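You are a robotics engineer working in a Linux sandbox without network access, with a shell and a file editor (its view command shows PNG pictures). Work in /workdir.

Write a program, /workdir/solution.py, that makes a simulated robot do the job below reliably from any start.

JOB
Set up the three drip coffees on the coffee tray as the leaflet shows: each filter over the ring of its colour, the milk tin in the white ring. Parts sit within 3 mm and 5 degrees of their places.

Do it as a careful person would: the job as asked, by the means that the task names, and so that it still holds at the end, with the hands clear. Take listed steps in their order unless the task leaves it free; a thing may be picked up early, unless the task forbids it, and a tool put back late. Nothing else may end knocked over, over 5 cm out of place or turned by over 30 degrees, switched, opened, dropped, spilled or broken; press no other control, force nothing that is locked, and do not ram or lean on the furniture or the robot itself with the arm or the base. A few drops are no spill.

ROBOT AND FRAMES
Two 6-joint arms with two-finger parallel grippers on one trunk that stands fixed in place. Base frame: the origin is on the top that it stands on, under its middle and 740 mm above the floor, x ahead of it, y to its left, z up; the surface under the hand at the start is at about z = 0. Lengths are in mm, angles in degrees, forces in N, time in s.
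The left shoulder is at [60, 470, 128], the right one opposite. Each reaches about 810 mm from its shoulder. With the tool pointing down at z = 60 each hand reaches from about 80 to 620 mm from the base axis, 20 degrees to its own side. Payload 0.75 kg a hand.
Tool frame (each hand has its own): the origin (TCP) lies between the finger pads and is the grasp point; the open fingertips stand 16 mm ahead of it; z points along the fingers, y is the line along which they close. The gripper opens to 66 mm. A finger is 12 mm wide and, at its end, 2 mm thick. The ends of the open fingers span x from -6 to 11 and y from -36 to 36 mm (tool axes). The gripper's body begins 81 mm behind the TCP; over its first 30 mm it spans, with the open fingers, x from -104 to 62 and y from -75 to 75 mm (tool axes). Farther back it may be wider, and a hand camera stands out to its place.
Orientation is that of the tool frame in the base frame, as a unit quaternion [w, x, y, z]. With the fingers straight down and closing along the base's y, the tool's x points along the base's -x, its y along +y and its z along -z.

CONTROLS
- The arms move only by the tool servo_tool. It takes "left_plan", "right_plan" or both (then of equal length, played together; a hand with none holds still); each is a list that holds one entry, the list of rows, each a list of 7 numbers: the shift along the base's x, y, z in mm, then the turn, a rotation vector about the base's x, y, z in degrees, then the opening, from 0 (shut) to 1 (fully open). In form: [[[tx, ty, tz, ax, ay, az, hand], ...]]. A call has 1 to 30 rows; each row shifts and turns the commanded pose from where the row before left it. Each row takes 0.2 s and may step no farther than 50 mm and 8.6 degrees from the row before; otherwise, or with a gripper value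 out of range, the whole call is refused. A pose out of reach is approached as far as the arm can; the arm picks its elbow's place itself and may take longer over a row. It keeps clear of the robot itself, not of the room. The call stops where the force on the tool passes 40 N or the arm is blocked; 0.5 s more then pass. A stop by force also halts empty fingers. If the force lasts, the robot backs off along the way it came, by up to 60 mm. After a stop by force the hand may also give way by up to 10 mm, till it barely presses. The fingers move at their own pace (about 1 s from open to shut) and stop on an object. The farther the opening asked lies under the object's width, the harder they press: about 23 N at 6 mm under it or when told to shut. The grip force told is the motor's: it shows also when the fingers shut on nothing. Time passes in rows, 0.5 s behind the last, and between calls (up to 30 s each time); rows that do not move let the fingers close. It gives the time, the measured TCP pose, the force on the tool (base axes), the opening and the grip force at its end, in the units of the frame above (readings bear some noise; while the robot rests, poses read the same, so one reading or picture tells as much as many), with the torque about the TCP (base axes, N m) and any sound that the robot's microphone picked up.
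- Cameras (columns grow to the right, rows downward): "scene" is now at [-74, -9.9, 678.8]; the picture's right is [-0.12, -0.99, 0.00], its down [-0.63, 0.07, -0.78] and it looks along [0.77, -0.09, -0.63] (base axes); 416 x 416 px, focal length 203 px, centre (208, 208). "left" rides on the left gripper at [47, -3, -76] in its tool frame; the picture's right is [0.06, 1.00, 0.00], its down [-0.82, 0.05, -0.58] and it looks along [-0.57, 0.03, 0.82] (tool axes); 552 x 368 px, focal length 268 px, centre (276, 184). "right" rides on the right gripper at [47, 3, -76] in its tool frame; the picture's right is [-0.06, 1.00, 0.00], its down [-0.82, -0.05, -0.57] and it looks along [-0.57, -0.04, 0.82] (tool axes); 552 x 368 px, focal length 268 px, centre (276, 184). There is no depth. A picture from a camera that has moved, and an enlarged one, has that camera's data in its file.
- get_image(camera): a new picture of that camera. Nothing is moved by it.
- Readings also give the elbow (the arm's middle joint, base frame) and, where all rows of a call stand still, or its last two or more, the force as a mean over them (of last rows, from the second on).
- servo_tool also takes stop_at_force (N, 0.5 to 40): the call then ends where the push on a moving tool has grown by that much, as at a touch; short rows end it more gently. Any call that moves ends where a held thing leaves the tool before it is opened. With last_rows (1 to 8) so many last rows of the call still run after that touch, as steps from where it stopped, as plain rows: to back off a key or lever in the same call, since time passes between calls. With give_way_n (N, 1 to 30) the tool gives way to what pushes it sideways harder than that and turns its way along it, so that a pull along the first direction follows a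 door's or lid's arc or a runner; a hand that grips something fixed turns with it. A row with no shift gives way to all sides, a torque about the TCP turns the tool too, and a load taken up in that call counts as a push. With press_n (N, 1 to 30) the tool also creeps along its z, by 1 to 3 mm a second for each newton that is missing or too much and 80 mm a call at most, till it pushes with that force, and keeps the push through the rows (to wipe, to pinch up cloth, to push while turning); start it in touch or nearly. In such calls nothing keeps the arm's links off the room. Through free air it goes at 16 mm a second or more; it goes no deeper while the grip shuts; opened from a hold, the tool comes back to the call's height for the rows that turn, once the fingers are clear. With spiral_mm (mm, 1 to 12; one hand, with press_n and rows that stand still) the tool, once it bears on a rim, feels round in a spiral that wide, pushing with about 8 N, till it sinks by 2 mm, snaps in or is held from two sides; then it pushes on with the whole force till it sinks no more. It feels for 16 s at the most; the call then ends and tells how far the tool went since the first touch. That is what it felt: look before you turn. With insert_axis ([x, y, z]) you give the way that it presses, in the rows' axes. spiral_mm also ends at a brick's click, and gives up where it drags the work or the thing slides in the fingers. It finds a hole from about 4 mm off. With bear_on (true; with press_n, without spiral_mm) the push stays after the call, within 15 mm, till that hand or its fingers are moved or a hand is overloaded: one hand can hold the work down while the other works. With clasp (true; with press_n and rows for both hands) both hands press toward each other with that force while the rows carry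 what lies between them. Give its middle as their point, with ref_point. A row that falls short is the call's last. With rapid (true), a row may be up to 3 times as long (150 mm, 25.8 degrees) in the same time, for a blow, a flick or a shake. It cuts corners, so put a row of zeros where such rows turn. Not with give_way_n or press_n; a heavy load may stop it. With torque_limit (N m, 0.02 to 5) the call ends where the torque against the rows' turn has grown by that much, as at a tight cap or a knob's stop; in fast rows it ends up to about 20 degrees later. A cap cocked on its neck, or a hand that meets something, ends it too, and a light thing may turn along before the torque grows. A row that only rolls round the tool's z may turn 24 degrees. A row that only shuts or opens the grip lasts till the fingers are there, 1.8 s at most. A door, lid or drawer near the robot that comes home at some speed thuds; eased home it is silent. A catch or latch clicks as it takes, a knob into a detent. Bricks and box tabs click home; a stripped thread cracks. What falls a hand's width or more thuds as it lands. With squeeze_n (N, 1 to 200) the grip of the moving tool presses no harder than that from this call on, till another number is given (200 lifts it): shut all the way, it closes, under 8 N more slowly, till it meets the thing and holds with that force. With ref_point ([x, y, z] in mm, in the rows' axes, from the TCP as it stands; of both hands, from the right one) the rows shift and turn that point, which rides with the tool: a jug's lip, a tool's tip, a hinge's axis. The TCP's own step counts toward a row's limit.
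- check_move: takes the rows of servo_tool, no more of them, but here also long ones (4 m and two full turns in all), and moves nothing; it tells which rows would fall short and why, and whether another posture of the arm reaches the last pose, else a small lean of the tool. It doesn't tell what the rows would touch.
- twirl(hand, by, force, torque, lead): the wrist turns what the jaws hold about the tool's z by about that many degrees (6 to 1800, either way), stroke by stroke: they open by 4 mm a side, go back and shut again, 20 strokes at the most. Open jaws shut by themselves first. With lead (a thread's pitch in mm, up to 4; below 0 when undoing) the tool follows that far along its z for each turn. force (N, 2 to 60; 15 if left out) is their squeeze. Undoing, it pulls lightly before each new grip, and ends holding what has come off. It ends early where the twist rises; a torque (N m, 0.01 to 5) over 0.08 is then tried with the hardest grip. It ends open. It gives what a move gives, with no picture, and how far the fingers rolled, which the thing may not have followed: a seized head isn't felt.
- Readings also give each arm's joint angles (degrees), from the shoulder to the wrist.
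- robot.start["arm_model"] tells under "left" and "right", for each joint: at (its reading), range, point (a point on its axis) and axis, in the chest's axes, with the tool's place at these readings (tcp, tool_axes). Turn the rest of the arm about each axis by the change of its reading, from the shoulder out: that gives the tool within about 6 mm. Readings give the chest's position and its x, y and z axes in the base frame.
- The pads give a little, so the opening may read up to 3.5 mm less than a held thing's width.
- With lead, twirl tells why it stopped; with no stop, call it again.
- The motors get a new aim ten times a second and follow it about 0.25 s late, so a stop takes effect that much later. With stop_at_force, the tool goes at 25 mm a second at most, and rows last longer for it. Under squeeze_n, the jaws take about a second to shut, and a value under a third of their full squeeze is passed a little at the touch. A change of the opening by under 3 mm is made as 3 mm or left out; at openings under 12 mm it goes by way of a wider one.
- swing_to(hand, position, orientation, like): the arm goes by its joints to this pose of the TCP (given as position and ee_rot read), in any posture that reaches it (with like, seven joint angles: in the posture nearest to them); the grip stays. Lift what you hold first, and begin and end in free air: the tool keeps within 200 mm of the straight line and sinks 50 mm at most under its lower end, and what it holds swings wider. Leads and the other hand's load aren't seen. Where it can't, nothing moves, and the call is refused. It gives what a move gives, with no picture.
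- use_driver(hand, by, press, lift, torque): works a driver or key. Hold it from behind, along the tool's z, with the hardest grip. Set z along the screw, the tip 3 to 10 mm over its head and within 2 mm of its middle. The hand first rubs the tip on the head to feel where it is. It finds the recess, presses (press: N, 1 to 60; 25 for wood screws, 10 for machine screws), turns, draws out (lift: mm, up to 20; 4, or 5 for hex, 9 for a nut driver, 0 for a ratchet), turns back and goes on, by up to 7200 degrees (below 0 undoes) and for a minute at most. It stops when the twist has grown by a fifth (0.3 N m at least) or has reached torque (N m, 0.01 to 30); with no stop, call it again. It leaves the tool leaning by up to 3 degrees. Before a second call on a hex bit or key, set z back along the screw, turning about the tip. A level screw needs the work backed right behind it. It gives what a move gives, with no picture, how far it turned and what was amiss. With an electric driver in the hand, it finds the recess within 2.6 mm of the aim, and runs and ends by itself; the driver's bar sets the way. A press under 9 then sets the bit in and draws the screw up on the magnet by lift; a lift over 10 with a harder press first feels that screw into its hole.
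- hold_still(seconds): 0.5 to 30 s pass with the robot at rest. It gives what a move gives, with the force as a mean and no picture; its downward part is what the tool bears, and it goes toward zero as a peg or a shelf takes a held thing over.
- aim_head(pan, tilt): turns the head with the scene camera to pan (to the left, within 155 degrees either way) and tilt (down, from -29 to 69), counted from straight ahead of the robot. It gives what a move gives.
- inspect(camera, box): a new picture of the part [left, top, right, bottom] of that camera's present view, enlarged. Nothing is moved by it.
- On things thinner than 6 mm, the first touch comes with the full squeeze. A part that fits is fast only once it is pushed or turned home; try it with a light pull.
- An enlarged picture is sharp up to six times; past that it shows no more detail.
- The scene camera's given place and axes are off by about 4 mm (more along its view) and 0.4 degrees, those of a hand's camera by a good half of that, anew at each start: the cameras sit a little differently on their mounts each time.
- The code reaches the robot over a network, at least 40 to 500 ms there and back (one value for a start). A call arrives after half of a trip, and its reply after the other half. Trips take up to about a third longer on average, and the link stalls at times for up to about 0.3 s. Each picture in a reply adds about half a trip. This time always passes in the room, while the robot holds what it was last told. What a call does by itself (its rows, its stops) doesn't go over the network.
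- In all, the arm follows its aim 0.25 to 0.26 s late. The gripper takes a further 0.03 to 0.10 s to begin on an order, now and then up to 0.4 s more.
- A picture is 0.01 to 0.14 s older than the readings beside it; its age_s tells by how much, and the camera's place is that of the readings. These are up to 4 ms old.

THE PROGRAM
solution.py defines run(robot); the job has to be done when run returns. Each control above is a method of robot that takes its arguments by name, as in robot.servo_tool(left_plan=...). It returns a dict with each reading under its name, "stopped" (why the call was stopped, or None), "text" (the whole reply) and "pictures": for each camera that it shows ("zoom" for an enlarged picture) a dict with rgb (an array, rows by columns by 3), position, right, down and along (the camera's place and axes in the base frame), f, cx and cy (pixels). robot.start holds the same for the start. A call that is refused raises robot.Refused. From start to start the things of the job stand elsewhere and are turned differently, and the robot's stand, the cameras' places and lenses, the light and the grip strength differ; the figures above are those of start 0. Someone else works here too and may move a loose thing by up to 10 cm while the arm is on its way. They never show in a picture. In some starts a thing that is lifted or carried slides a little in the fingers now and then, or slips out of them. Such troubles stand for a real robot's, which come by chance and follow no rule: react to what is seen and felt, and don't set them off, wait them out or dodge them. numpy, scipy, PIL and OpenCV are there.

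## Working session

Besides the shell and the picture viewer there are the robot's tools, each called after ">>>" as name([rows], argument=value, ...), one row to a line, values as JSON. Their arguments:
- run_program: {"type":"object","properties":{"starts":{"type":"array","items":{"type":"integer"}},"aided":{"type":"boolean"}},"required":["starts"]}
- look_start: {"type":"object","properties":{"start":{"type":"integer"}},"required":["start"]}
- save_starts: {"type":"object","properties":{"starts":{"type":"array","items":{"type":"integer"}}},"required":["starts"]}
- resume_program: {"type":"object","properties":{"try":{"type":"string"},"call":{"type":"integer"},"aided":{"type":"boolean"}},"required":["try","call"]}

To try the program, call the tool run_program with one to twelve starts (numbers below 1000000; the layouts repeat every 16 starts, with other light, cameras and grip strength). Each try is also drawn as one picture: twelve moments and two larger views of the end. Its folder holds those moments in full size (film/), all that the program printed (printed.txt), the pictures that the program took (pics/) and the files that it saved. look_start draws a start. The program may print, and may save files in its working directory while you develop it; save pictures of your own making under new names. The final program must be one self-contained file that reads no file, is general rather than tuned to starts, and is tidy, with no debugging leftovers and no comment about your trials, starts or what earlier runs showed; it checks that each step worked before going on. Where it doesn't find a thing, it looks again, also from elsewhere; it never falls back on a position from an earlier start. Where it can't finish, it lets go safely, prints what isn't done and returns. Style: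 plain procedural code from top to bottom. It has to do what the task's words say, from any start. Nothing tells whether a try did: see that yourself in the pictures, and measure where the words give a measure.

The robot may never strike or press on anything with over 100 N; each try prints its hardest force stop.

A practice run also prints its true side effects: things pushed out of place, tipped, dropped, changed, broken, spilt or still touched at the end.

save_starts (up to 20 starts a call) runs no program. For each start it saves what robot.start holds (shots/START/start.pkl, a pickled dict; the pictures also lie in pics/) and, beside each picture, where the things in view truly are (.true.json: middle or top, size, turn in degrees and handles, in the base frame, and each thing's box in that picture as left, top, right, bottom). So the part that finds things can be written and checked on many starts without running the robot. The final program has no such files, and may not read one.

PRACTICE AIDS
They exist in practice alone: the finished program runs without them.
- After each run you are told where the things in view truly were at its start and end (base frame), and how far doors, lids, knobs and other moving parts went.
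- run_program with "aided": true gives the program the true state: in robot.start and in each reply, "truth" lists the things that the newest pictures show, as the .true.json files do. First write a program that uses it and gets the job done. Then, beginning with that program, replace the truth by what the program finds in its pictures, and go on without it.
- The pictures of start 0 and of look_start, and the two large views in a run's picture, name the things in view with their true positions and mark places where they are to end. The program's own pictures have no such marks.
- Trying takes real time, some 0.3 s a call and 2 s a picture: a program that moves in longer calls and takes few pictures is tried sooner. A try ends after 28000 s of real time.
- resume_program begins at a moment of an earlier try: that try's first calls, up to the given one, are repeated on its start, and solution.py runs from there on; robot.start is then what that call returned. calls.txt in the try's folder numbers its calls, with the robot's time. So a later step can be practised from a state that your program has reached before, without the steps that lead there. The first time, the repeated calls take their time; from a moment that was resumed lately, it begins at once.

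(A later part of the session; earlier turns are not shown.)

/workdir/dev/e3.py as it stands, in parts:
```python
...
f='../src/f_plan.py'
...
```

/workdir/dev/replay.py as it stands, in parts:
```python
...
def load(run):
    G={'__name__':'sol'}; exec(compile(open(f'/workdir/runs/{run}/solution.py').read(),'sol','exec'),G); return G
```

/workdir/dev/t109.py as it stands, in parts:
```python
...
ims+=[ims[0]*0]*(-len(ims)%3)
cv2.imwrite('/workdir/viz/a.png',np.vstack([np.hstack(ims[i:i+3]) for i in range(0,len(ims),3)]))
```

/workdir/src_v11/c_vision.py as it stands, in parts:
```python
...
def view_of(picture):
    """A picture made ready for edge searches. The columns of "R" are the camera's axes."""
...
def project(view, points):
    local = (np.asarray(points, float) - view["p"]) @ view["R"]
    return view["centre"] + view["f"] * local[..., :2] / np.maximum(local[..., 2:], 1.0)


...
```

>>> run_program(starts=[209,210,211,212,213,214,215,216,217,218,219,220])

```text
start 209: the program ran to its end; ended at 1029 s after 683 calls; force stops 0; side effects: none; picture: runs/040_start209/film.png
truly, at the start (base frame, mm): coffee tray middle [482.0, -120.0, 21.0], turned 90.0 degrees; small drip glass middle [407.0, -514.0, 48.0], turned -143.0 degrees; red drip plate middle [505.0, -387.0, 17.0], turned -174.0 degrees; red filter chamber middle [397.0, 39.0, 39.0], turned 180.0 degrees; coffee press disc middle [532.0, -284.0, 24.0], turned -9.0 degrees; red filter lid middle [669.0, -38.0, 21.0], turned 145.0 degrees; small drip glass middle [355.0, -391.0, 48.0], turned -126.0 degrees; gold drip plate middle [502.0, 39.0, 17.0], turned 90.0 degrees; gold filter chamber middle [401.0, -299.0, 39.0], turned -6.0 degrees; coffee press disc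 middle [628.0, -412.0, 24.0], turned -177.0 degrees; gold filter lid middle [613.0, -547.0, 15.0], turned 148.0 degrees; small drip glass middle [604.0, 231.0, 48.0], turned -70.0 degrees; teal drip plate middle [667.0, -211.0, 15.0], turned 45.0 degrees; teal filter chamber middle [502.0, -475.0, 39.0], turned 180.0 degrees; coffee press disc middle [319.0, 170.0, 20.0], turned 58.0 degrees; teal filter lid middle [593.0, 135.0, 23.0], turned 179.0 degrees
truly, at the end (base frame, mm): coffee tray middle [482.0, -120.0, 21.0], turned 90.0 degrees; red drip plate middle [430.0, -172.0, 105.0], turned 166.0 degrees; red filter chamber middle [430.0, -173.0, 135.0], turned 89.0 degrees; coffee press disc middle [534.0, -172.0, 142.0], turned 2.0 degrees; red filter lid middle [430.0, -172.0, 175.0], turned 115.0 degrees; small drip glass middle [430.0, -172.0, 62.0], turned -102.0 degrees; gold drip plate middle [430.0, -68.0, 105.0], turned 79.0 degrees; gold filter chamber middle [431.0, -67.0, 135.0], turned 90.0 degrees; coffee press disc middle [431.0, -172.0, 142.0], turned -143.0 degrees; gold filter lid middle [430.0, -68.0, 175.0], turned -157.0 degrees; small drip glass middle [430.0, -68.0, 62.0], turned -102.0 degrees; teal drip plate middle [535.0, -173.0, 105.0], turned 53.0 degrees; teal filter chamber middle [535.0, -173.0, 135.0], turned -89.0 degrees; coffee press disc middle [431.0, -68.0, 142.0], turned 93.0 degrees; teal filter lid middle [534.0, -172.0, 175.0], turned 131.0 degrees; small milk tin middle [534.0, -68.0, 48.0], turned -104.0 degrees
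The red chamber: things have moved.
The red chamber: things have moved.
The three coffees and the tin are set up.

start 210: the program ran to its end; ended at 1151 s after 722 calls; force stops 0; side effects: none; picture: runs/040_start210/film.png
truly, at the start (base frame, mm): coffee tray middle [482.0, -20.0, 21.0], turned 90.0 degrees; small drip glass middle [376.0, -445.0, 40.0], turned 10.0 degrees; red drip plate middle [502.0, -277.0, 17.0], turned 90.0 degrees; red filter chamber middle [391.0, 130.0, 39.0], turned 2.0 degrees; coffee press disc middle [483.0, -183.0, 24.0], turned 155.0 degrees; red filter lid middle [670.0, -22.0, 21.0], turned 14.0 degrees; small drip glass middle [390.0, -322.0, 48.0], turned 105.0 degrees; gold drip plate middle [502.0, 139.0, 17.0], turned 90.0 degrees; gold filter chamber middle [397.0, -179.0, 39.0], turned 180.0 degrees; coffee press disc middle [617.0, -308.0, 24.0], turned -168.0 degrees; gold filter lid middle [622.0, -446.0, 15.0], turned -81.0 degrees; small drip glass middle [364.0, 251.0, 48.0], turned -65.0 degrees; teal drip plate middle [635.0, -201.0, 17.0], turned 119.0 degrees; teal filter chamber middle [513.0, -440.0, 35.0], turned 72.0 degrees; coffee press disc middle [578.0, 293.0, 24.0], turned -59.0 degrees; teal filter lid middle [502.0, 237.0, 23.0], turned 90.0 degrees
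truly, at the end (base frame, mm): coffee tray middle [482.0, -20.0, 21.0], turned 90.0 degrees; small drip glass middle [534.0, -72.0, 62.0], turned -35.0 degrees; red drip plate middle [431.0, -72.0, 105.0], turned 113.0 degrees; red filter chamber middle [430.0, -71.0, 135.0], turned -91.0 degrees; coffee press disc middle [534.0, -72.0, 142.0], turned 161.0 degrees; red filter lid middle [430.0, -71.0, 175.0], turned 47.0 degrees; small drip glass middle [431.0, -72.0, 62.0], turned 128.0 degrees; gold drip plate middle [430.0, 32.0, 105.0], turned 69.0 degrees; gold filter chamber middle [430.0, 33.0, 135.0], turned -90.0 degrees; gold filter lid middle [430.0, 32.0, 175.0], turned -29.0 degrees; small drip glass middle [431.0, 32.0, 62.0], turned -79.0 degrees; teal drip plate middle [534.0, -72.0, 105.0], turned 134.0 degrees; teal filter chamber middle [534.0, -73.0, 135.0], turned 90.0 degrees; coffee press disc middle [431.0, 32.0, 142.0], turned -90.0 degrees; teal filter lid middle [533.0, -73.0, 175.0], turned 14.0 degrees; small milk tin middle [534.0, 31.0, 48.0], turned -112.0 degrees
The tin: it slipped out.
The glass: it slipped out.
The three coffees and the tin are set up.

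start 211: the program ran to its end; ended at 848 s after 560 calls; force stops 0; side effects: none; picture: runs/040_start211/film.png
truly, at the start (base frame, mm): coffee tray middle [482.0, -20.0, 21.0], turned 90.0 degrees; small drip glass middle [458.0, -447.0, 40.0], turned -160.0 degrees; red drip plate middle [462.0, -307.0, 17.0], turned 85.0 degrees; red filter chamber middle [628.0, 148.0, 39.0], turned 130.0 degrees; coffee press disc middle [552.0, -188.0, 24.0], turned -23.0 degrees; red filter lid middle [649.0, 21.0, 23.0], turned -75.0 degrees; small drip glass middle [369.0, -280.0, 48.0], turned -101.0 degrees; gold drip plate middle [502.0, 139.0, 17.0], turned 90.0 degrees; gold filter chamber middle [397.0, -179.0, 39.0], turned 180.0 degrees; coffee press disc middle [594.0, -275.0, 24.0], turned 144.0 degrees; gold filter lid middle [639.0, -429.0, 20.0], turned 115.0 degrees; small drip glass middle [403.0, 211.0, 48.0], turned 3.0 degrees; teal drip plate middle [644.0, -110.0, 17.0], turned 95.0 degrees; teal filter chamber middle [533.0, -436.0, 36.0], turned -94.0 degrees; coffee press disc middle [646.0, 304.0, 24.0], turned -59.0 degrees; teal filter lid middle [502.0, 237.0, 23.0], turned 90.0 degrees
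truly, at the end (base frame, mm): coffee tray middle [482.0, -20.0, 21.0], turned 90.0 degrees; small drip glass middle [535.0, -72.0, 62.0], turned -124.0 degrees; red drip plate middle [430.0, -72.0, 105.0], turned 110.0 degrees; red filter chamber middle [430.0, -72.0, 135.0], turned 89.0 degrees; coffee press disc middle [534.0, -71.0, 142.0], turned -12.0 degrees; red filter lid middle [431.0, -72.0, 175.0], turned -80.0 degrees; small drip glass middle [430.0, -71.0, 62.0], turned -86.0 degrees; gold drip plate middle [430.0, 33.0, 105.0], turned 77.0 degrees; gold filter chamber middle [430.0, 34.0, 135.0], turned -90.0 degrees; gold filter lid middle [430.0, 33.0, 175.0], turned 163.0 degrees; small drip glass middle [429.0, 32.0, 62.0], turned -10.0 degrees; teal drip plate middle [535.0, -73.0, 105.0], turned 67.0 degrees; teal filter chamber middle [534.0, -72.0, 135.0], turned -90.0 degrees; coffee press disc middle [430.0, 33.0, 142.0], turned -94.0 degrees; teal filter lid middle [534.0, -72.0, 175.0], turned 102.0 degrees; small milk tin middle [534.0, 32.0, 48.0], turned 50.0 degrees
The three coffees and the tin are set up.

start 212: the program ran to its end; ended at 1135 s after 649 calls; force stops 0; side effects: none; picture: runs/040_start212/film.png
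truly, at the start (base frame, mm): coffee tray middle [482.0, -70.0, 21.0], turned 90.0 degrees; small drip glass middle [403.0, -458.0, 48.0], turned 119.0 degrees; red drip plate middle [502.0, -327.0, 17.0], turned 90.0 degrees; red filter chamber middle [397.0, 89.0, 39.0], turned 180.0 degrees; coffee press disc middle [486.0, -236.0, 24.0], turned -82.0 degrees; red filter lid middle [658.0, 106.0, 23.0], turned -149.0 degrees; small drip glass middle [361.0, -358.0, 48.0], turned 120.0 degrees; gold drip plate middle [502.0, 89.0, 17.0], turned 90.0 degrees; gold filter chamber middle [397.0, -229.0, 39.0], turned 180.0 degrees; coffee press disc middle [607.0, -327.0, 24.0], turned 90.0 degrees; gold filter lid middle [645.0, -486.0, 19.0], turned -9.0 degrees; small drip glass middle [346.0, 192.0, 48.0], turned 60.0 degrees; teal drip plate middle [667.0, -202.0, 15.0], turned -26.0 degrees; teal filter chamber middle [518.0, -483.0, 36.0], turned -115.0 degrees; coffee press disc middle [672.0, 222.0, 22.0], turned 165.0 degrees; teal filter lid middle [502.0, 187.0, 23.0], turned 90.0 degrees
truly, at the end (base frame, mm): coffee tray middle [482.0, -70.0, 21.0], turned 90.0 degrees; red drip plate middle [430.0, -121.0, 105.0], turned 115.0 degrees; red filter chamber middle [430.0, -122.0, 135.0], turned 90.0 degrees; red filter lid middle [430.0, -122.0, 175.0], turned -175.0 degrees; small drip glass middle [430.0, -122.0, 62.0], turned 143.0 degrees; gold drip plate middle [430.0, -19.0, 105.0], turned 77.0 degrees; gold filter chamber middle [430.0, -19.0, 135.0], turned -91.0 degrees; gold filter lid middle [430.0, -19.0, 175.0], turned 43.0 degrees; small drip glass middle [430.0, -18.0, 62.0], turned 51.0 degrees; teal drip plate middle [534.0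, -122.0, 105.0], turned -13.0 degrees; teal filter chamber middle [535.0, -122.0, 135.0], turned -90.0 degrees; teal filter lid middle [534.0, -122.0, 175.0], turned 54.0 degrees; orange t-shirt middle [313.0, 458.0, 32.0], its own corners (two of the hem, then the upper outer ends) [[317.0, 379.0, 1.0], [309.0, 451.0, 1.0], [411.0, 507.0, 1.0], [236.0, 403.0, 1.0]], the middle of its top edge [336.0, 542.0, 5.0], 20% lying open
The teal lid: it isn't where it was.
The three coffees and the tin are set up.

start 213: the program ran to its end; ended at 807 s after 529 calls; force stops 0; side effects: none; picture: runs/040_start213/film.png
truly, at the start (base frame, mm): coffee tray middle [482.0, -20.0, 21.0], turned 90.0 degrees; small drip glass middle [371.0, -386.0, 48.0], turned 62.0 degrees; red drip plate middle [502.0, -277.0, 17.0], turned 90.0 degrees; red filter chamber middle [397.0, 139.0, 39.0], turned 180.0 degrees; coffee press disc middle [502.0, -179.0, 24.0], turned 90.0 degrees; red filter lid middle [655.0, 161.0, 23.0], turned 114.0 degrees; small drip glass middle [371.0, -280.0, 48.0], turned 4.0 degrees; gold drip plate middle [502.0, 139.0, 17.0], turned 90.0 degrees; gold filter chamber middle [397.0, -179.0, 39.0], turned 180.0 degrees; coffee press disc middle [624.0, -311.0, 24.0], turned 175.0 degrees; gold filter lid middle [647.0, -417.0, 23.0], turned 73.0 degrees; small drip glass middle [566.0, 358.0, 48.0], turned -13.0 degrees; teal drip plate middle [649.0, -184.0, 17.0], turned 102.0 degrees; teal filter chamber middle [506.0, -405.0, 39.0], turned 134.0 degrees; coffee press disc middle [633.0, 266.0, 24.0], turned -179.0 degrees; teal filter lid middle [323.0, 267.0, 19.0], turned 16.0 degrees
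truly, at the end (base frame, mm): coffee tray middle [482.0, -20.0, 21.0], turned 90.0 degrees; small drip glass middle [534.0, -72.0, 62.0], turned 87.0 degrees; red drip plate middle [430.0, -72.0, 105.0], turned 113.0 degrees; red filter chamber middle [430.0, -72.0, 135.0], turned 91.0 degrees; red filter lid middle [430.0, -73.0, 175.0], turned 86.0 degrees; small drip glass middle [430.0, -72.0, 62.0], turned 19.0 degrees; gold drip plate middle [430.0, 31.0, 105.0], turned 69.0 degrees; gold filter chamber middle [430.0, 32.0, 135.0], turned -90.0 degrees; gold filter lid middle [430.0, 32.0, 175.0], turned 121.0 degrees; small drip glass middle [430.0, 32.0, 62.0], turned -51.0 degrees; teal drip plate middle [535.0, -73.0, 105.0], turned 116.0 degrees; teal filter chamber middle [535.0, -74.0, 135.0], turned 90.0 degrees; teal filter lid middle [534.0, -73.0, 175.0], turned 34.0 degrees; orange t-shirt middle [313.0, 508.0, 32.0], its own corners (two of the hem, then the upper outer ends) [[317.0, 429.0, 1.0], [309.0, 501.0, 1.0], [411.0, 557.0, 1.0], [236.0, 453.0, 1.0]], the middle of its top edge [336.0, 592.0, 5.0], 20% lying open
The three coffees and the tin are set up.

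start 214: the program ran to its end; ended at 897 s after 513 calls; force stops 0; side effects: none; picture: runs/040_start214/film.png
truly, at the start (base frame, mm): coffee tray middle [482.0, -20.0, 21.0], turned 90.0 degrees; small drip glass middle [357.0, -402.0, 48.0], turned -60.0 degrees; red drip plate middle [502.0, -277.0, 17.0], turned 90.0 degrees; red filter chamber middle [388.0, 192.0, 39.0], turned -113.0 degrees; coffee press disc middle [502.0, -179.0, 24.0], turned 90.0 degrees; red filter lid middle [681.0, 73.0, 19.0], turned -167.0 degrees; small drip glass middle [372.0, -310.0, 48.0], turned 129.0 degrees; gold drip plate middle [502.0, 139.0, 17.0], turned 90.0 degrees; gold filter chamber middle [384.0, -219.0, 39.0], turned 7.0 degrees; coffee press disc middle [587.0, -275.0, 24.0], turned 157.0 degrees; gold filter lid middle [634.0, -376.0, 23.0], turned -135.0 degrees; small drip glass middle [607.0, 236.0, 48.0], turned -155.0 degrees; teal drip plate middle [649.0, -107.0, 17.0], turned -159.0 degrees; teal filter chamber middle [520.0, -403.0, 39.0], turned 69.0 degrees; coffee press disc middle [618.0, 334.0, 24.0], turned -36.0 degrees; teal filter lid middle [502.0, 237.0, 23.0], turned 90.0 degrees
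truly, at the end (base frame, mm): coffee tray middle [482.0, -20.0, 21.0], turned 90.0 degrees; red drip plate middle [431.0, -72.0, 105.0], turned 113.0 degrees; red filter chamber middle [430.0, -73.0, 135.0], turned -92.0 degrees; red filter lid middle [430.0, -73.0, 175.0], turned 170.0 degrees; small drip glass middle [431.0, -72.0, 62.0], turned 149.0 degrees; gold drip plate middle [431.0, 32.0, 105.0], turned 77.0 degrees; gold filter chamber middle [431.0, 32.0, 135.0], turned 90.0 degrees; gold filter lid middle [431.0, 31.0, 175.0], turned -91.0 degrees; small drip glass middle [431.0, 32.0, 62.0], turned 178.0 degrees; teal drip plate middle [534.0, -73.0, 105.0], turned 174.0 degrees; teal filter chamber middle [535.0, -72.0, 135.0], turned 90.0 degrees; teal filter lid middle [534.0, -72.0, 175.0], turned 16.0 degrees; orange t-shirt middle [313.0, 508.0, 32.0], its own corners (two of the hem, then the upper outer ends) [[317.0, 429.0, 1.0], [309.0, 501.0, 1.0], [411.0, 557.0, 1.0], [236.0, 453.0, 1.0]], the middle of its top edge [336.0, 592.0, 5.0], 20% lying open
The three coffees and the tin are set up.

start 215: the program ran to its end; ended at 1038 s after 567 calls; force stops 0; side effects: none; picture: runs/040_start215/film.png
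truly, at the start (base frame, mm): coffee tray middle [482.0, -20.0, 21.0], turned 90.0 degrees; small drip glass middle [365.0, -443.0, 44.0], turned -145.0 degrees; red drip plate middle [502.0, -277.0, 17.0], turned 90.0 degrees; red filter chamber middle [361.0, 181.0, 39.0], turned -73.0 degrees; coffee press disc middle [502.0, -179.0, 24.0], turned 90.0 degrees; red filter lid middle [638.0, 159.0, 23.0], turned 34.0 degrees; small drip glass middle [376.0, -279.0, 48.0], turned 177.0 degrees; gold drip plate middle [502.0, 139.0, 17.0], turned 90.0 degrees; gold filter chamber middle [382.0, -178.0, 39.0], turned -82.0 degrees; coffee press disc middle [592.0, -290.0, 24.0], turned -81.0 degrees; gold filter lid middle [618.0, -446.0, 15.0], turned -123.0 degrees; small drip glass middle [470.0, 240.0, 48.0], turned -75.0 degrees; teal drip plate middle [660.0, -137.0, 17.0], turned 149.0 degrees; teal filter chamber middle [506.0, -413.0, 39.0], turned -24.0 degrees; coffee press disc middle [684.0, 291.0, 20.0], turned -36.0 degrees; teal filter lid middle [551.0, 326.0, 23.0], turned 90.0 degrees
truly, at the end (base frame, mm): coffee tray middle [482.0, -20.0, 21.0], turned 90.0 degrees; small drip glass middle [535.0, -72.0, 62.0], turned -110.0 degrees; red drip plate middle [430.0, -72.0, 105.0], turned 108.0 degrees; red filter chamber middle [430.0, -72.0, 135.0], turned -89.0 degrees; red filter lid middle [429.0, -72.0, 175.0], turned 7.0 degrees; small drip glass middle [431.0, -72.0, 62.0], turned -167.0 degrees; gold drip plate middle [430.0, 32.0, 105.0], turned 81.0 degrees; gold filter chamber middle [430.0, 31.0, 135.0], turned -90.0 degrees; gold filter lid middle [430.0, 33.0, 175.0], turned -77.0 degrees; small drip glass middle [430.0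, 32.0, 62.0], turned -95.0 degrees; teal drip plate middle [534.0, -72.0, 105.0], turned 167.0 degrees; teal filter chamber middle [534.0, -72.0, 135.0], turned 91.0 degrees; teal filter lid middle [533.0, -72.0, 175.0], turned 66.0 degrees; orange t-shirt middle [313.0, 508.0, 32.0], its own corners (two of the hem, then the upper outer ends) [[317.0, 429.0, 1.0], [309.0, 501.0, 1.0], [411.0, 557.0, 1.0], [236.0, 453.0, 1.0]], the middle of its top edge [336.0, 592.0, 5.0], 20% lying open
The teal plate: it slipped out.
The three coffees and the tin are set up.

start 216: the program ran to its end; ended at 842 s after 559 calls; force stops 0; side effects: none; picture: runs/040_start216/film.png
truly, at the start (base frame, mm): coffee tray middle [482.0, -20.0, 21.0], turned 90.0 degrees; small drip glass middle [380.0, -436.0, 45.0], turned -63.0 degrees; red drip plate middle [502.0, -277.0, 17.0], turned 90.0 degrees; red filter chamber middle [397.0, 139.0, 39.0], turned 180.0 degrees; coffee press disc middle [536.0, -166.0, 24.0], turned 173.0 degrees; red filter lid middle [661.0, -23.0, 23.0], turned 41.0 degrees; small drip glass middle [401.0, -321.0, 48.0], turned -81.0 degrees; gold drip plate middle [502.0, 139.0, 17.0], turned 90.0 degrees; gold filter chamber middle [397.0, -179.0, 39.0], turned 180.0 degrees; coffee press disc middle [607.0, -277.0, 24.0], turned 90.0 degrees; gold filter lid middle [617.0, -415.0, 23.0], turned 132.0 degrees; small drip glass middle [549.0, 373.0, 48.0], turned -161.0 degrees; teal drip plate middle [671.0, -159.0, 14.0], turned -152.0 degrees; teal filter chamber middle [492.0, -450.0, 31.0], turned -93.0 degrees; coffee press disc middle [655.0, 300.0, 24.0], turned 138.0 degrees; teal filter lid middle [502.0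, 237.0, 23.0], turned 90.0 degrees
truly, at the end (base frame, mm): coffee tray middle [482.0, -20.0, 21.0], turned 90.0 degrees; small drip glass middle [534.0, -72.0, 62.0], turned -33.0 degrees; red drip plate middle [430.0, -72.0, 105.0], turned 109.0 degrees; red filter chamber middle [430.0, -71.0, 135.0], turned 91.0 degrees; coffee press disc middle [536.0, -72.0, 142.0], turned 176.0 degrees; red filter lid middle [430.0, -72.0, 175.0], turned 20.0 degrees; small drip glass middle [431.0, -73.0, 62.0], turned -57.0 degrees; gold drip plate middle [430.0, 31.0, 105.0], turned 69.0 degrees; gold filter chamber middle [430.0, 32.0, 135.0], turned -91.0 degrees; coffee press disc middle [430.0, -72.0, 142.0], turned 118.0 degrees; gold filter lid middle [431.0, 33.0, 175.0], turned 180.0 degrees; small drip glass middle [430.0, 33.0, 62.0], turned 160.0 degrees; teal drip plate middle [535.0, -72.0, 105.0], turned -140.0 degrees; teal filter chamber middle [536.0, -72.0, 135.0], turned -91.0 degrees; coffee press disc middle [431.0, 31.0, 142.0], turned 105.0 degrees; teal filter lid middle [535.0, -73.0, 175.0], turned 64.0 degrees
The three coffees and the tin are set up.

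start 217: the program ran to its end; ended at 919 s after 540 calls; force stops 0; side effects: none; picture: runs/040_start217/film.png
truly, at the start (base frame, mm): coffee tray middle [482.0, -20.0, 21.0], turned 90.0 degrees; small drip glass middle [368.0, -454.0, 40.0], turned 47.0 degrees; red drip plate middle [482.0, -293.0, 17.0], turned 9.0 degrees; red filter chamber middle [400.0, 201.0, 39.0], turned 49.0 degrees; coffee press disc middle [680.0, -86.0, 20.0], turned 65.0 degrees; red filter lid middle [672.0, 66.0, 20.0], turned 70.0 degrees; small drip glass middle [387.0, -336.0, 48.0], turned 0.0 degrees; gold drip plate middle [502.0, 139.0, 17.0], turned 90.0 degrees; gold filter chamber middle [397.0, -179.0, 39.0], turned 180.0 degrees; coffee press disc middle [607.0, -277.0, 24.0], turned 90.0 degrees; gold filter lid middle [607.0, -375.0, 23.0], turned 90.0 degrees; small drip glass middle [558.0, 365.0, 48.0], turned -20.0 degrees; teal drip plate middle [607.0, -179.0, 17.0], turned 90.0 degrees; teal filter chamber middle [485.0, -416.0, 39.0], turned -169.0 degrees; coffee press disc middle [607.0, 237.0, 24.0], turned 90.0 degrees; teal filter lid middle [529.0, 250.0, 23.0], turned 148.0 degrees
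truly, at the end (base frame, mm): coffee tray middle [482.0, -20.0, 21.0], turned 90.0 degrees; red drip plate middle [430.0, -72.0, 105.0], turned 34.0 degrees; red filter chamber middle [430.0, -72.0, 135.0], turned 88.0 degrees; red filter lid middle [430.0, -72.0, 175.0], turned 56.0 degrees; small drip glass middle [430.0, -72.0, 62.0], turned 25.0 degrees; gold drip plate middle [430.0, 33.0, 105.0], turned 77.0 degrees; gold filter chamber middle [430.0, 32.0, 135.0], turned -89.0 degrees; gold filter lid middle [430.0, 32.0, 175.0], turned 133.0 degrees; small drip glass middle [430.0, 33.0, 62.0], turned -58.0 degrees; teal drip plate middle [533.0, -73.0, 105.0], turned 101.0 degrees; teal filter chamber middle [533.0, -73.0, 135.0], turned -89.0 degrees; teal filter lid middle [534.0, -73.0, 175.0], turned 79.0 degrees; orange t-shirt middle [313.0, 508.0, 32.0], its own corners (two of the hem, then the upper outer ends) [[317.0, 429.0, 1.0], [309.0, 501.0, 1.0], [411.0, 557.0, 1.0], [236.0, 453.0, 1.0]], the middle of its top edge [336.0, 592.0, 5.0], 20% lying open
The three coffees and the tin are set up.

start 218: the program ran to its end; ended at 1078 s after 621 calls; force stops 0; side effects: none; picture: runs/040_start218/film.png
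truly, at the start (base frame, mm): coffee tray middle [482.0, -70.0, 21.0], turned 90.0 degrees; small drip glass middle [397.0, -425.0, 48.0], turned 90.0 degrees; red drip plate middle [512.0, -334.0, 17.0], turned 105.0 degrees; red filter chamber middle [397.0, 89.0, 39.0], turned 180.0 degrees; coffee press disc middle [673.0, -154.0, 22.0], turned 115.0 degrees; red filter lid middle [653.0, 45.0, 23.0], turned 4.0 degrees; small drip glass middle [397.0, -327.0, 48.0], turned 90.0 degrees; gold drip plate middle [502.0, 89.0, 17.0], turned 90.0 degrees; gold filter chamber middle [396.0, -254.0, 39.0], turned 175.0 degrees; coffee press disc middle [626.0, -390.0, 24.0], turned 61.0 degrees; gold filter lid middle [591.0, -498.0, 15.0], turned 49.0 degrees; small drip glass middle [317.0, 259.0, 44.0], turned 48.0 degrees; teal drip plate middle [628.0, -293.0, 17.0], turned 170.0 degrees; teal filter chamber middle [480.0, -468.0, 39.0], turned 105.0 degrees; coffee press disc middle [417.0, 204.0, 24.0], turned -4.0 degrees; teal filter lid middle [502.0, 187.0, 23.0], turned 90.0 degrees
truly, at the end (base frame, mm): coffee tray middle [482.0, -70.0, 21.0], turned 90.0 degrees; red drip plate middle [431.0, -122.0, 105.0], turned 123.0 degrees; red filter chamber middle [431.0, -122.0, 135.0], turned -89.0 degrees; red filter lid middle [430.0, -122.0, 175.0], turned -19.0 degrees; small drip glass middle [430.0, -122.0, 62.0], turned 95.0 degrees; gold drip plate middle [429.0, -18.0, 105.0], turned 79.0 degrees; gold filter chamber middle [430.0, -19.0, 135.0], turned -90.0 degrees; gold filter lid middle [429.0, -19.0, 175.0], turned 102.0 degrees; small drip glass middle [431.0, -19.0, 62.0], turned 35.0 degrees; teal drip plate middle [533.0, -122.0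, 105.0], turned -173.0 degrees; teal filter chamber middle [533.0, -122.0, 135.0], turned 87.0 degrees; teal filter lid middle [534.0, -122.0, 175.0], turned 63.0 degrees; orange t-shirt middle [313.0, 458.0, 32.0], its own corners (two of the hem, then the upper outer ends) [[317.0, 379.0, 1.0], [309.0, 451.0, 1.0], [411.0, 507.0, 1.0], [236.0, 403.0, 1.0]], the middle of its top edge [336.0, 542.0, 5.0], 20% lying open
The three coffees and the tin are set up.

start 219: the program ran to its end; ended at 927 s after 645 calls; force stops 0; side effects: none; picture: runs/040_start219/film.png
truly, at the start (base frame, mm): coffee tray middle [490.0, -24.0, 21.0], turned 90.0 degrees; small drip glass middle [384.0, -413.0, 48.0], turned 6.0 degrees; red drip plate middle [529.0, -289.0, 17.0], turned -77.0 degrees; red filter chamber middle [406.0, 135.0, 39.0], turned 180.0 degrees; coffee press disc middle [485.0, 138.0, 24.0], turned 88.0 degrees; red filter lid middle [608.0, 150.0, 23.0], turned -76.0 degrees; small drip glass middle [403.0, -281.0, 48.0], turned 90.0 degrees; gold drip plate middle [663.0, -21.0, 17.0], turned -149.0 degrees; gold filter chamber middle [404.0, -183.0, 39.0], turned 180.0 degrees; coffee press disc middle [613.0, -282.0, 24.0], turned 90.0 degrees; gold filter lid middle [612.0, -380.0, 23.0], turned 90.0 degrees; small drip glass middle [364.0, 242.0, 48.0], turned -52.0 degrees; teal drip plate middle [614.0, -184.0, 17.0], turned 90.0 degrees; teal filter chamber middle [517.0, -412.0, 39.0], turned 171.0 degrees; coffee press disc middle [559.0, 369.0, 24.0], turned 165.0 degrees; teal filter lid middle [597.0, 257.0, 23.0], turned -154.0 degrees
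truly, at the end (base frame, mm): coffee tray middle [490.0, -24.0, 21.0], turned 90.0 degrees; small drip glass middle [542.0, -77.0, 62.0], turned 35.0 degrees; red drip plate middle [438.0, -76.0, 105.0], turned -52.0 degrees; red filter chamber middle [437.0, -76.0, 135.0], turned 89.0 degrees; red filter lid middle [437.0, -76.0, 175.0], turned -102.0 degrees; small drip glass middle [438.0, -76.0, 62.0], turned 107.0 degrees; gold drip plate middle [438.0, 29.0, 105.0], turned -96.0 degrees; gold filter chamber middle [438.0, 28.0, 135.0], turned -90.0 degrees; gold filter lid middle [438.0, 28.0, 175.0], turned 133.0 degrees; small drip glass middle [438.0, 28.0, 62.0], turned -65.0 degrees; teal drip plate middle [541.0, -76.0, 105.0], turned 102.0 degrees; teal filter chamber middle [542.0, -77.0, 135.0], turned -89.0 degrees; teal filter lid middle [541.0, -77.0, 175.0], turned -165.0 degrees; orange t-shirt middle [313.0, 508.0, 32.0], its own corners (two of the hem, then the upper outer ends) [[317.0, 429.0, 1.0], [309.0, 501.0, 1.0], [411.0, 557.0, 1.0], [236.0, 453.0, 1.0]], the middle of its top edge [336.0, 592.0, 5.0], 20% lying open; coffee leaflet middle [201.0, -89.0, 133.0], turned 82.0 degrees
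The tin: it isn't where it was.
The three coffees and the tin are set up.

start 220: the program ran to its end; ended at 906 s after 620 calls; force stops 0; side effects: none; picture: runs/040_start220/film.png
truly, at the start (base frame, mm): coffee tray middle [482.0, -20.0, 21.0], turned 90.0 degrees; small drip glass middle [360.0, -408.0, 48.0], turned -169.0 degrees; red drip plate middle [502.0, -277.0, 17.0], turned 90.0 degrees; red filter chamber middle [390.0, 150.0, 39.0], turned 16.0 degrees; coffee press disc middle [523.0, -196.0, 24.0], turned -100.0 degrees; red filter lid middle [651.0, 34.0, 23.0], turned 22.0 degrees; small drip glass middle [397.0, -277.0, 48.0], turned 90.0 degrees; gold drip plate middle [502.0, 139.0, 17.0], turned 90.0 degrees; gold filter chamber middle [397.0, -179.0, 39.0], turned 180.0 degrees; coffee press disc middle [601.0, -312.0, 24.0], turned -114.0 degrees; gold filter lid middle [625.0, -408.0, 23.0], turned -39.0 degrees; small drip glass middle [313.0, 360.0, 44.0], turned 93.0 degrees; teal drip plate middle [674.0, -186.0, 14.0], turned -119.0 degrees; teal filter chamber middle [527.0, -409.0, 39.0], turned -104.0 degrees; coffee press disc middle [590.0, 252.0, 24.0], turned -169.0 degrees; teal filter lid middle [674.0, 228.0, 20.0], turned -76.0 degrees
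truly, at the end (base frame, mm): coffee tray middle [482.0, -20.0, 21.0], turned 90.0 degrees; red drip plate middle [430.0, -72.0, 105.0], turned 115.0 degrees; red filter chamber middle [430.0, -72.0, 135.0], turned 89.0 degrees; red filter lid middle [430.0, -72.0, 175.0], turned -5.0 degrees; small drip glass middle [430.0, -73.0, 62.0], turned 107.0 degrees; gold drip plate middle [430.0, 33.0, 105.0], turned 77.0 degrees; gold filter chamber middle [430.0, 32.0, 135.0], turned -90.0 degrees; gold filter lid middle [430.0, 32.0, 175.0], turned 8.0 degrees; small drip glass middle [430.0, 31.0, 62.0], turned 65.0 degrees; teal drip plate middle [533.0, -72.0, 105.0], turned -104.0 degrees; teal filter chamber middle [534.0, -72.0, 135.0], turned -89.0 degrees; teal filter lid middle [534.0, -73.0, 175.0], turned -103.0 degrees; orange t-shirt middle [313.0, 508.0, 32.0], its own corners (two of the hem, then the upper outer ends) [[317.0, 429.0, 1.0], [309.0, 501.0, 1.0], [411.0, 557.0, 1.0], [236.0, 453.0, 1.0]], the middle of its top edge [336.0, 592.0, 5.0], 20% lying open; coffee leaflet middle [196.0, -134.0, 133.0], turned 87.0 degrees
The red lid: the fingers didn't close on it.
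The three coffees and the tin are set up.
```

```bash
cd /workdir
cmp solution.py runs/040_start220/solution.py && echo "same file as was run"; grep -c "dev logging" solution.py; ls runs/040_start212/pics | tail -4; cat runs/040_start212/pics/$(ls runs/040_start212/pics | grep -E "left.json" | tail -1)
cd dev; cat > t114.py <<'E'
from lib import *
import os
trays={209:(482,-120),212:(482,-70),218:(482,-70),219:(490,-24)}
A=[];B=[]
for s in range(209,221):
    fs=sorted(glob.glob(f'/workdir/runs/040_start{s}/pics/*.png'),key=lambda f:int(os.path.basename(f).split('_')[0]))
    hand=[f for f in fs if f.endswith(('left.png','right.png'))]; tray=np.array(trays.get(s,(482,-20)))
    im=cv2.imread([f for f in hand if f.endswith('left.png')][-1]); im=cv2.resize(im,(414,276)); cv2.putText(im,str(s),(4,268),0,.7,(0,255,255),2); A.append(im)
cv2.imwrite('/workdir/viz/a.png',np.vstack([np.hstack(A[i:i+4]) for i in range(0,12,4)]))
E
python t114.py
```

```text
same file as was run
0
697_zoom.json
697_zoom.png
698_zoom.json
698_zoom.png
{"position": [356.5, -20.6, 244.2], "right": [0.8111, 0.5822, -0.0571], "down": [0.0958, -0.0359, 0.9948], "along": [0.5771, -0.8123, -0.0849], "f": 267.7, "cx": 276.0, "cy": 184.0, "age_s": 0.028}
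```

View /workdir/viz/a.png

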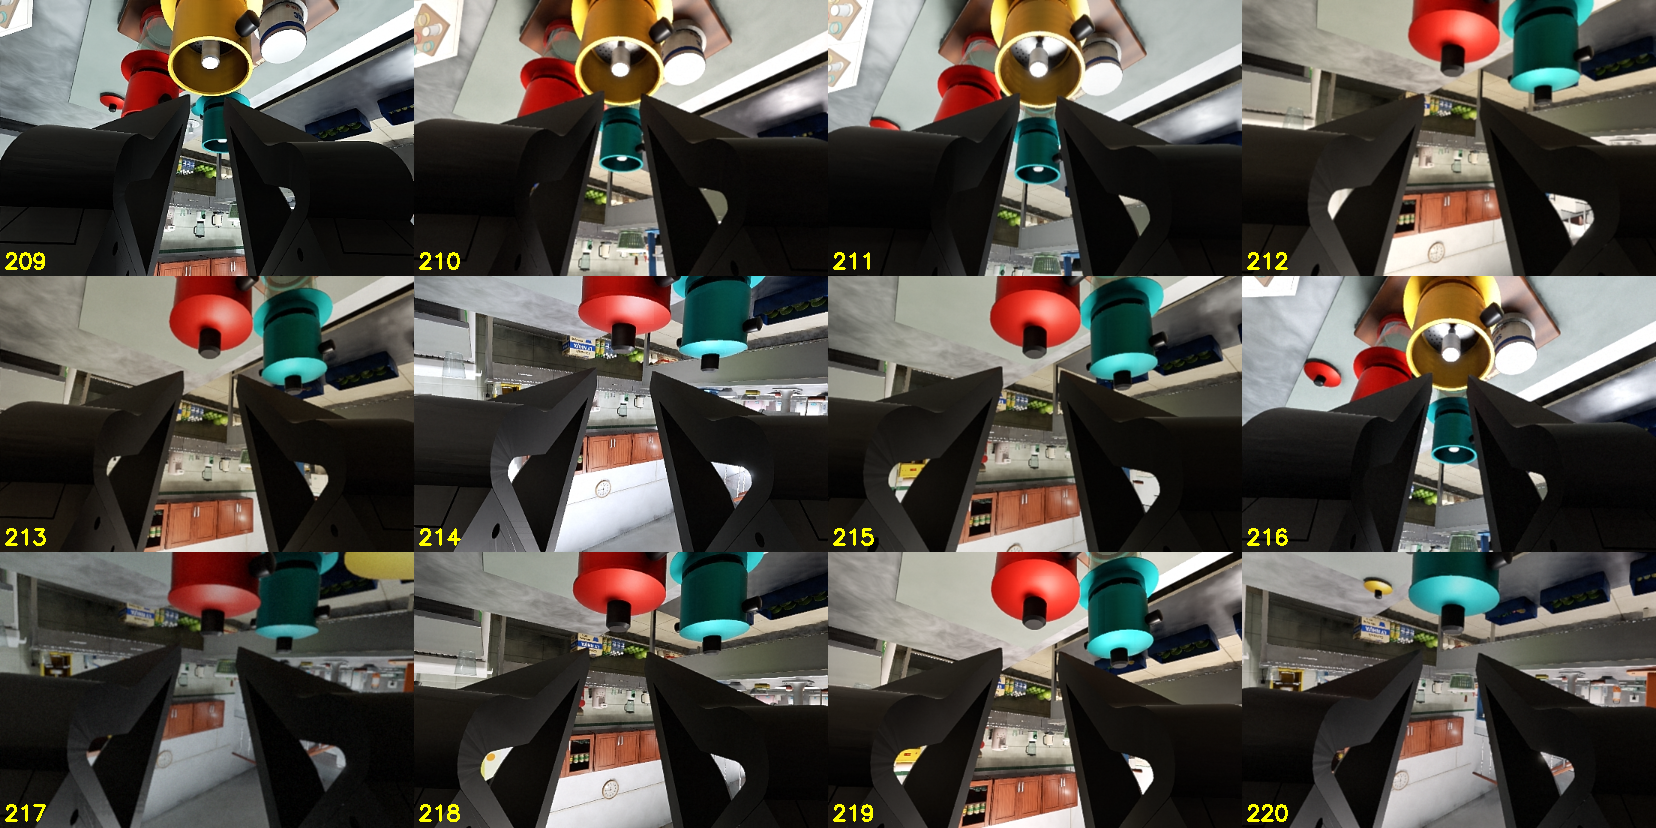

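```bash
cd /workdir/dev; cat > t115.py <<'E'
from lib import *
import os
trays={209:(482,-120),212:(482,-70),218:(482,-70),219:(490,-24)}
rows=[]
for s in range(209,221):
    fs=sorted(glob.glob(f'/workdir/runs/040_start{s}/pics/*.png'),key=lambda f:int(os.path.basename(f).split('_')[0]))
    V=[]
    for f in fs:
        if not f.endswith(('left.png','right.png')): continue
        j=json.load(open(f[:-4]+'.json')); v=view_of(dict(j,rgb=cv2.imread(f)))
        v['tcp']=v['p']+v['R']@[0,6,89]; V.append(v)
    tray=np.array(trays.get(s,(482,-20))); row=[]
    def crop(v,pt,h):
        u,w=project(v,np.array([pt],float))[0].astype(int); im=cv2.copyMakeBorder(v['rgb'],400,400,400,400,0)
        return cv2.resize(im[400+w-h:400+w+h,400+u-h:400+u+h],(205,205))
    for name,d in (('teal',(52,-52)),('gold',(-52,52)),('red',(-52,-52))):
        ring=tray+d; near=[i for i,v in enumerate(V) if np.linalg.norm(v['tcp'][:2]-ring)<50 and 120<v['tcp'][2]<260]
        ends=[i for i in near if i+1 not in near]; v=V[ends[-2]]
        row.append(crop(v,[*ring,155],100))
        if name=='gold': tin=crop(v,[*(tray+52),45],70)
    row.append(tin); im=np.hstack(row); cv2.putText(im,str(s),(4,198),0,.7,(0,255,255),2); rows.append(im)
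cv2.imwrite('/workdir/viz/a.png',np.vstack([np.hstack(rows[i:i+2]) for i in range(0,12,2)]))
E
python t115.py
```

```text
(no output)
```

View /workdir/viz/a.png

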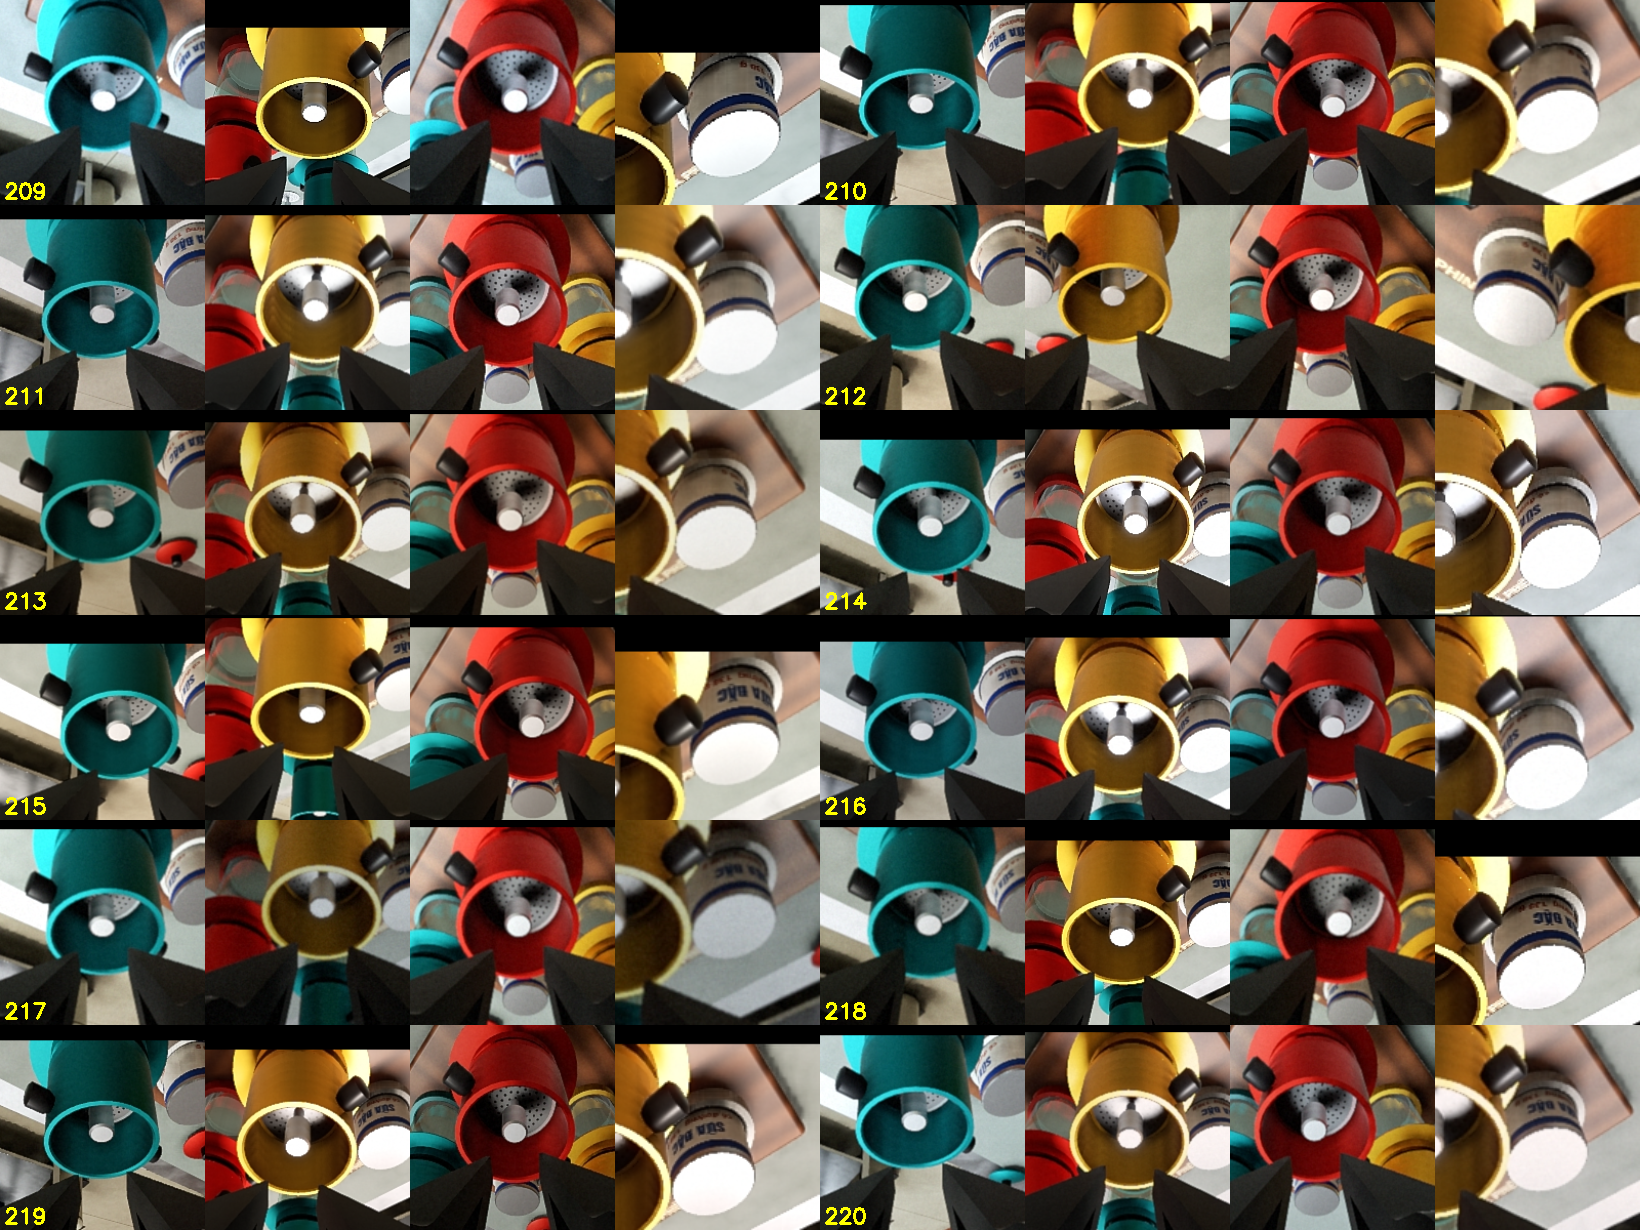

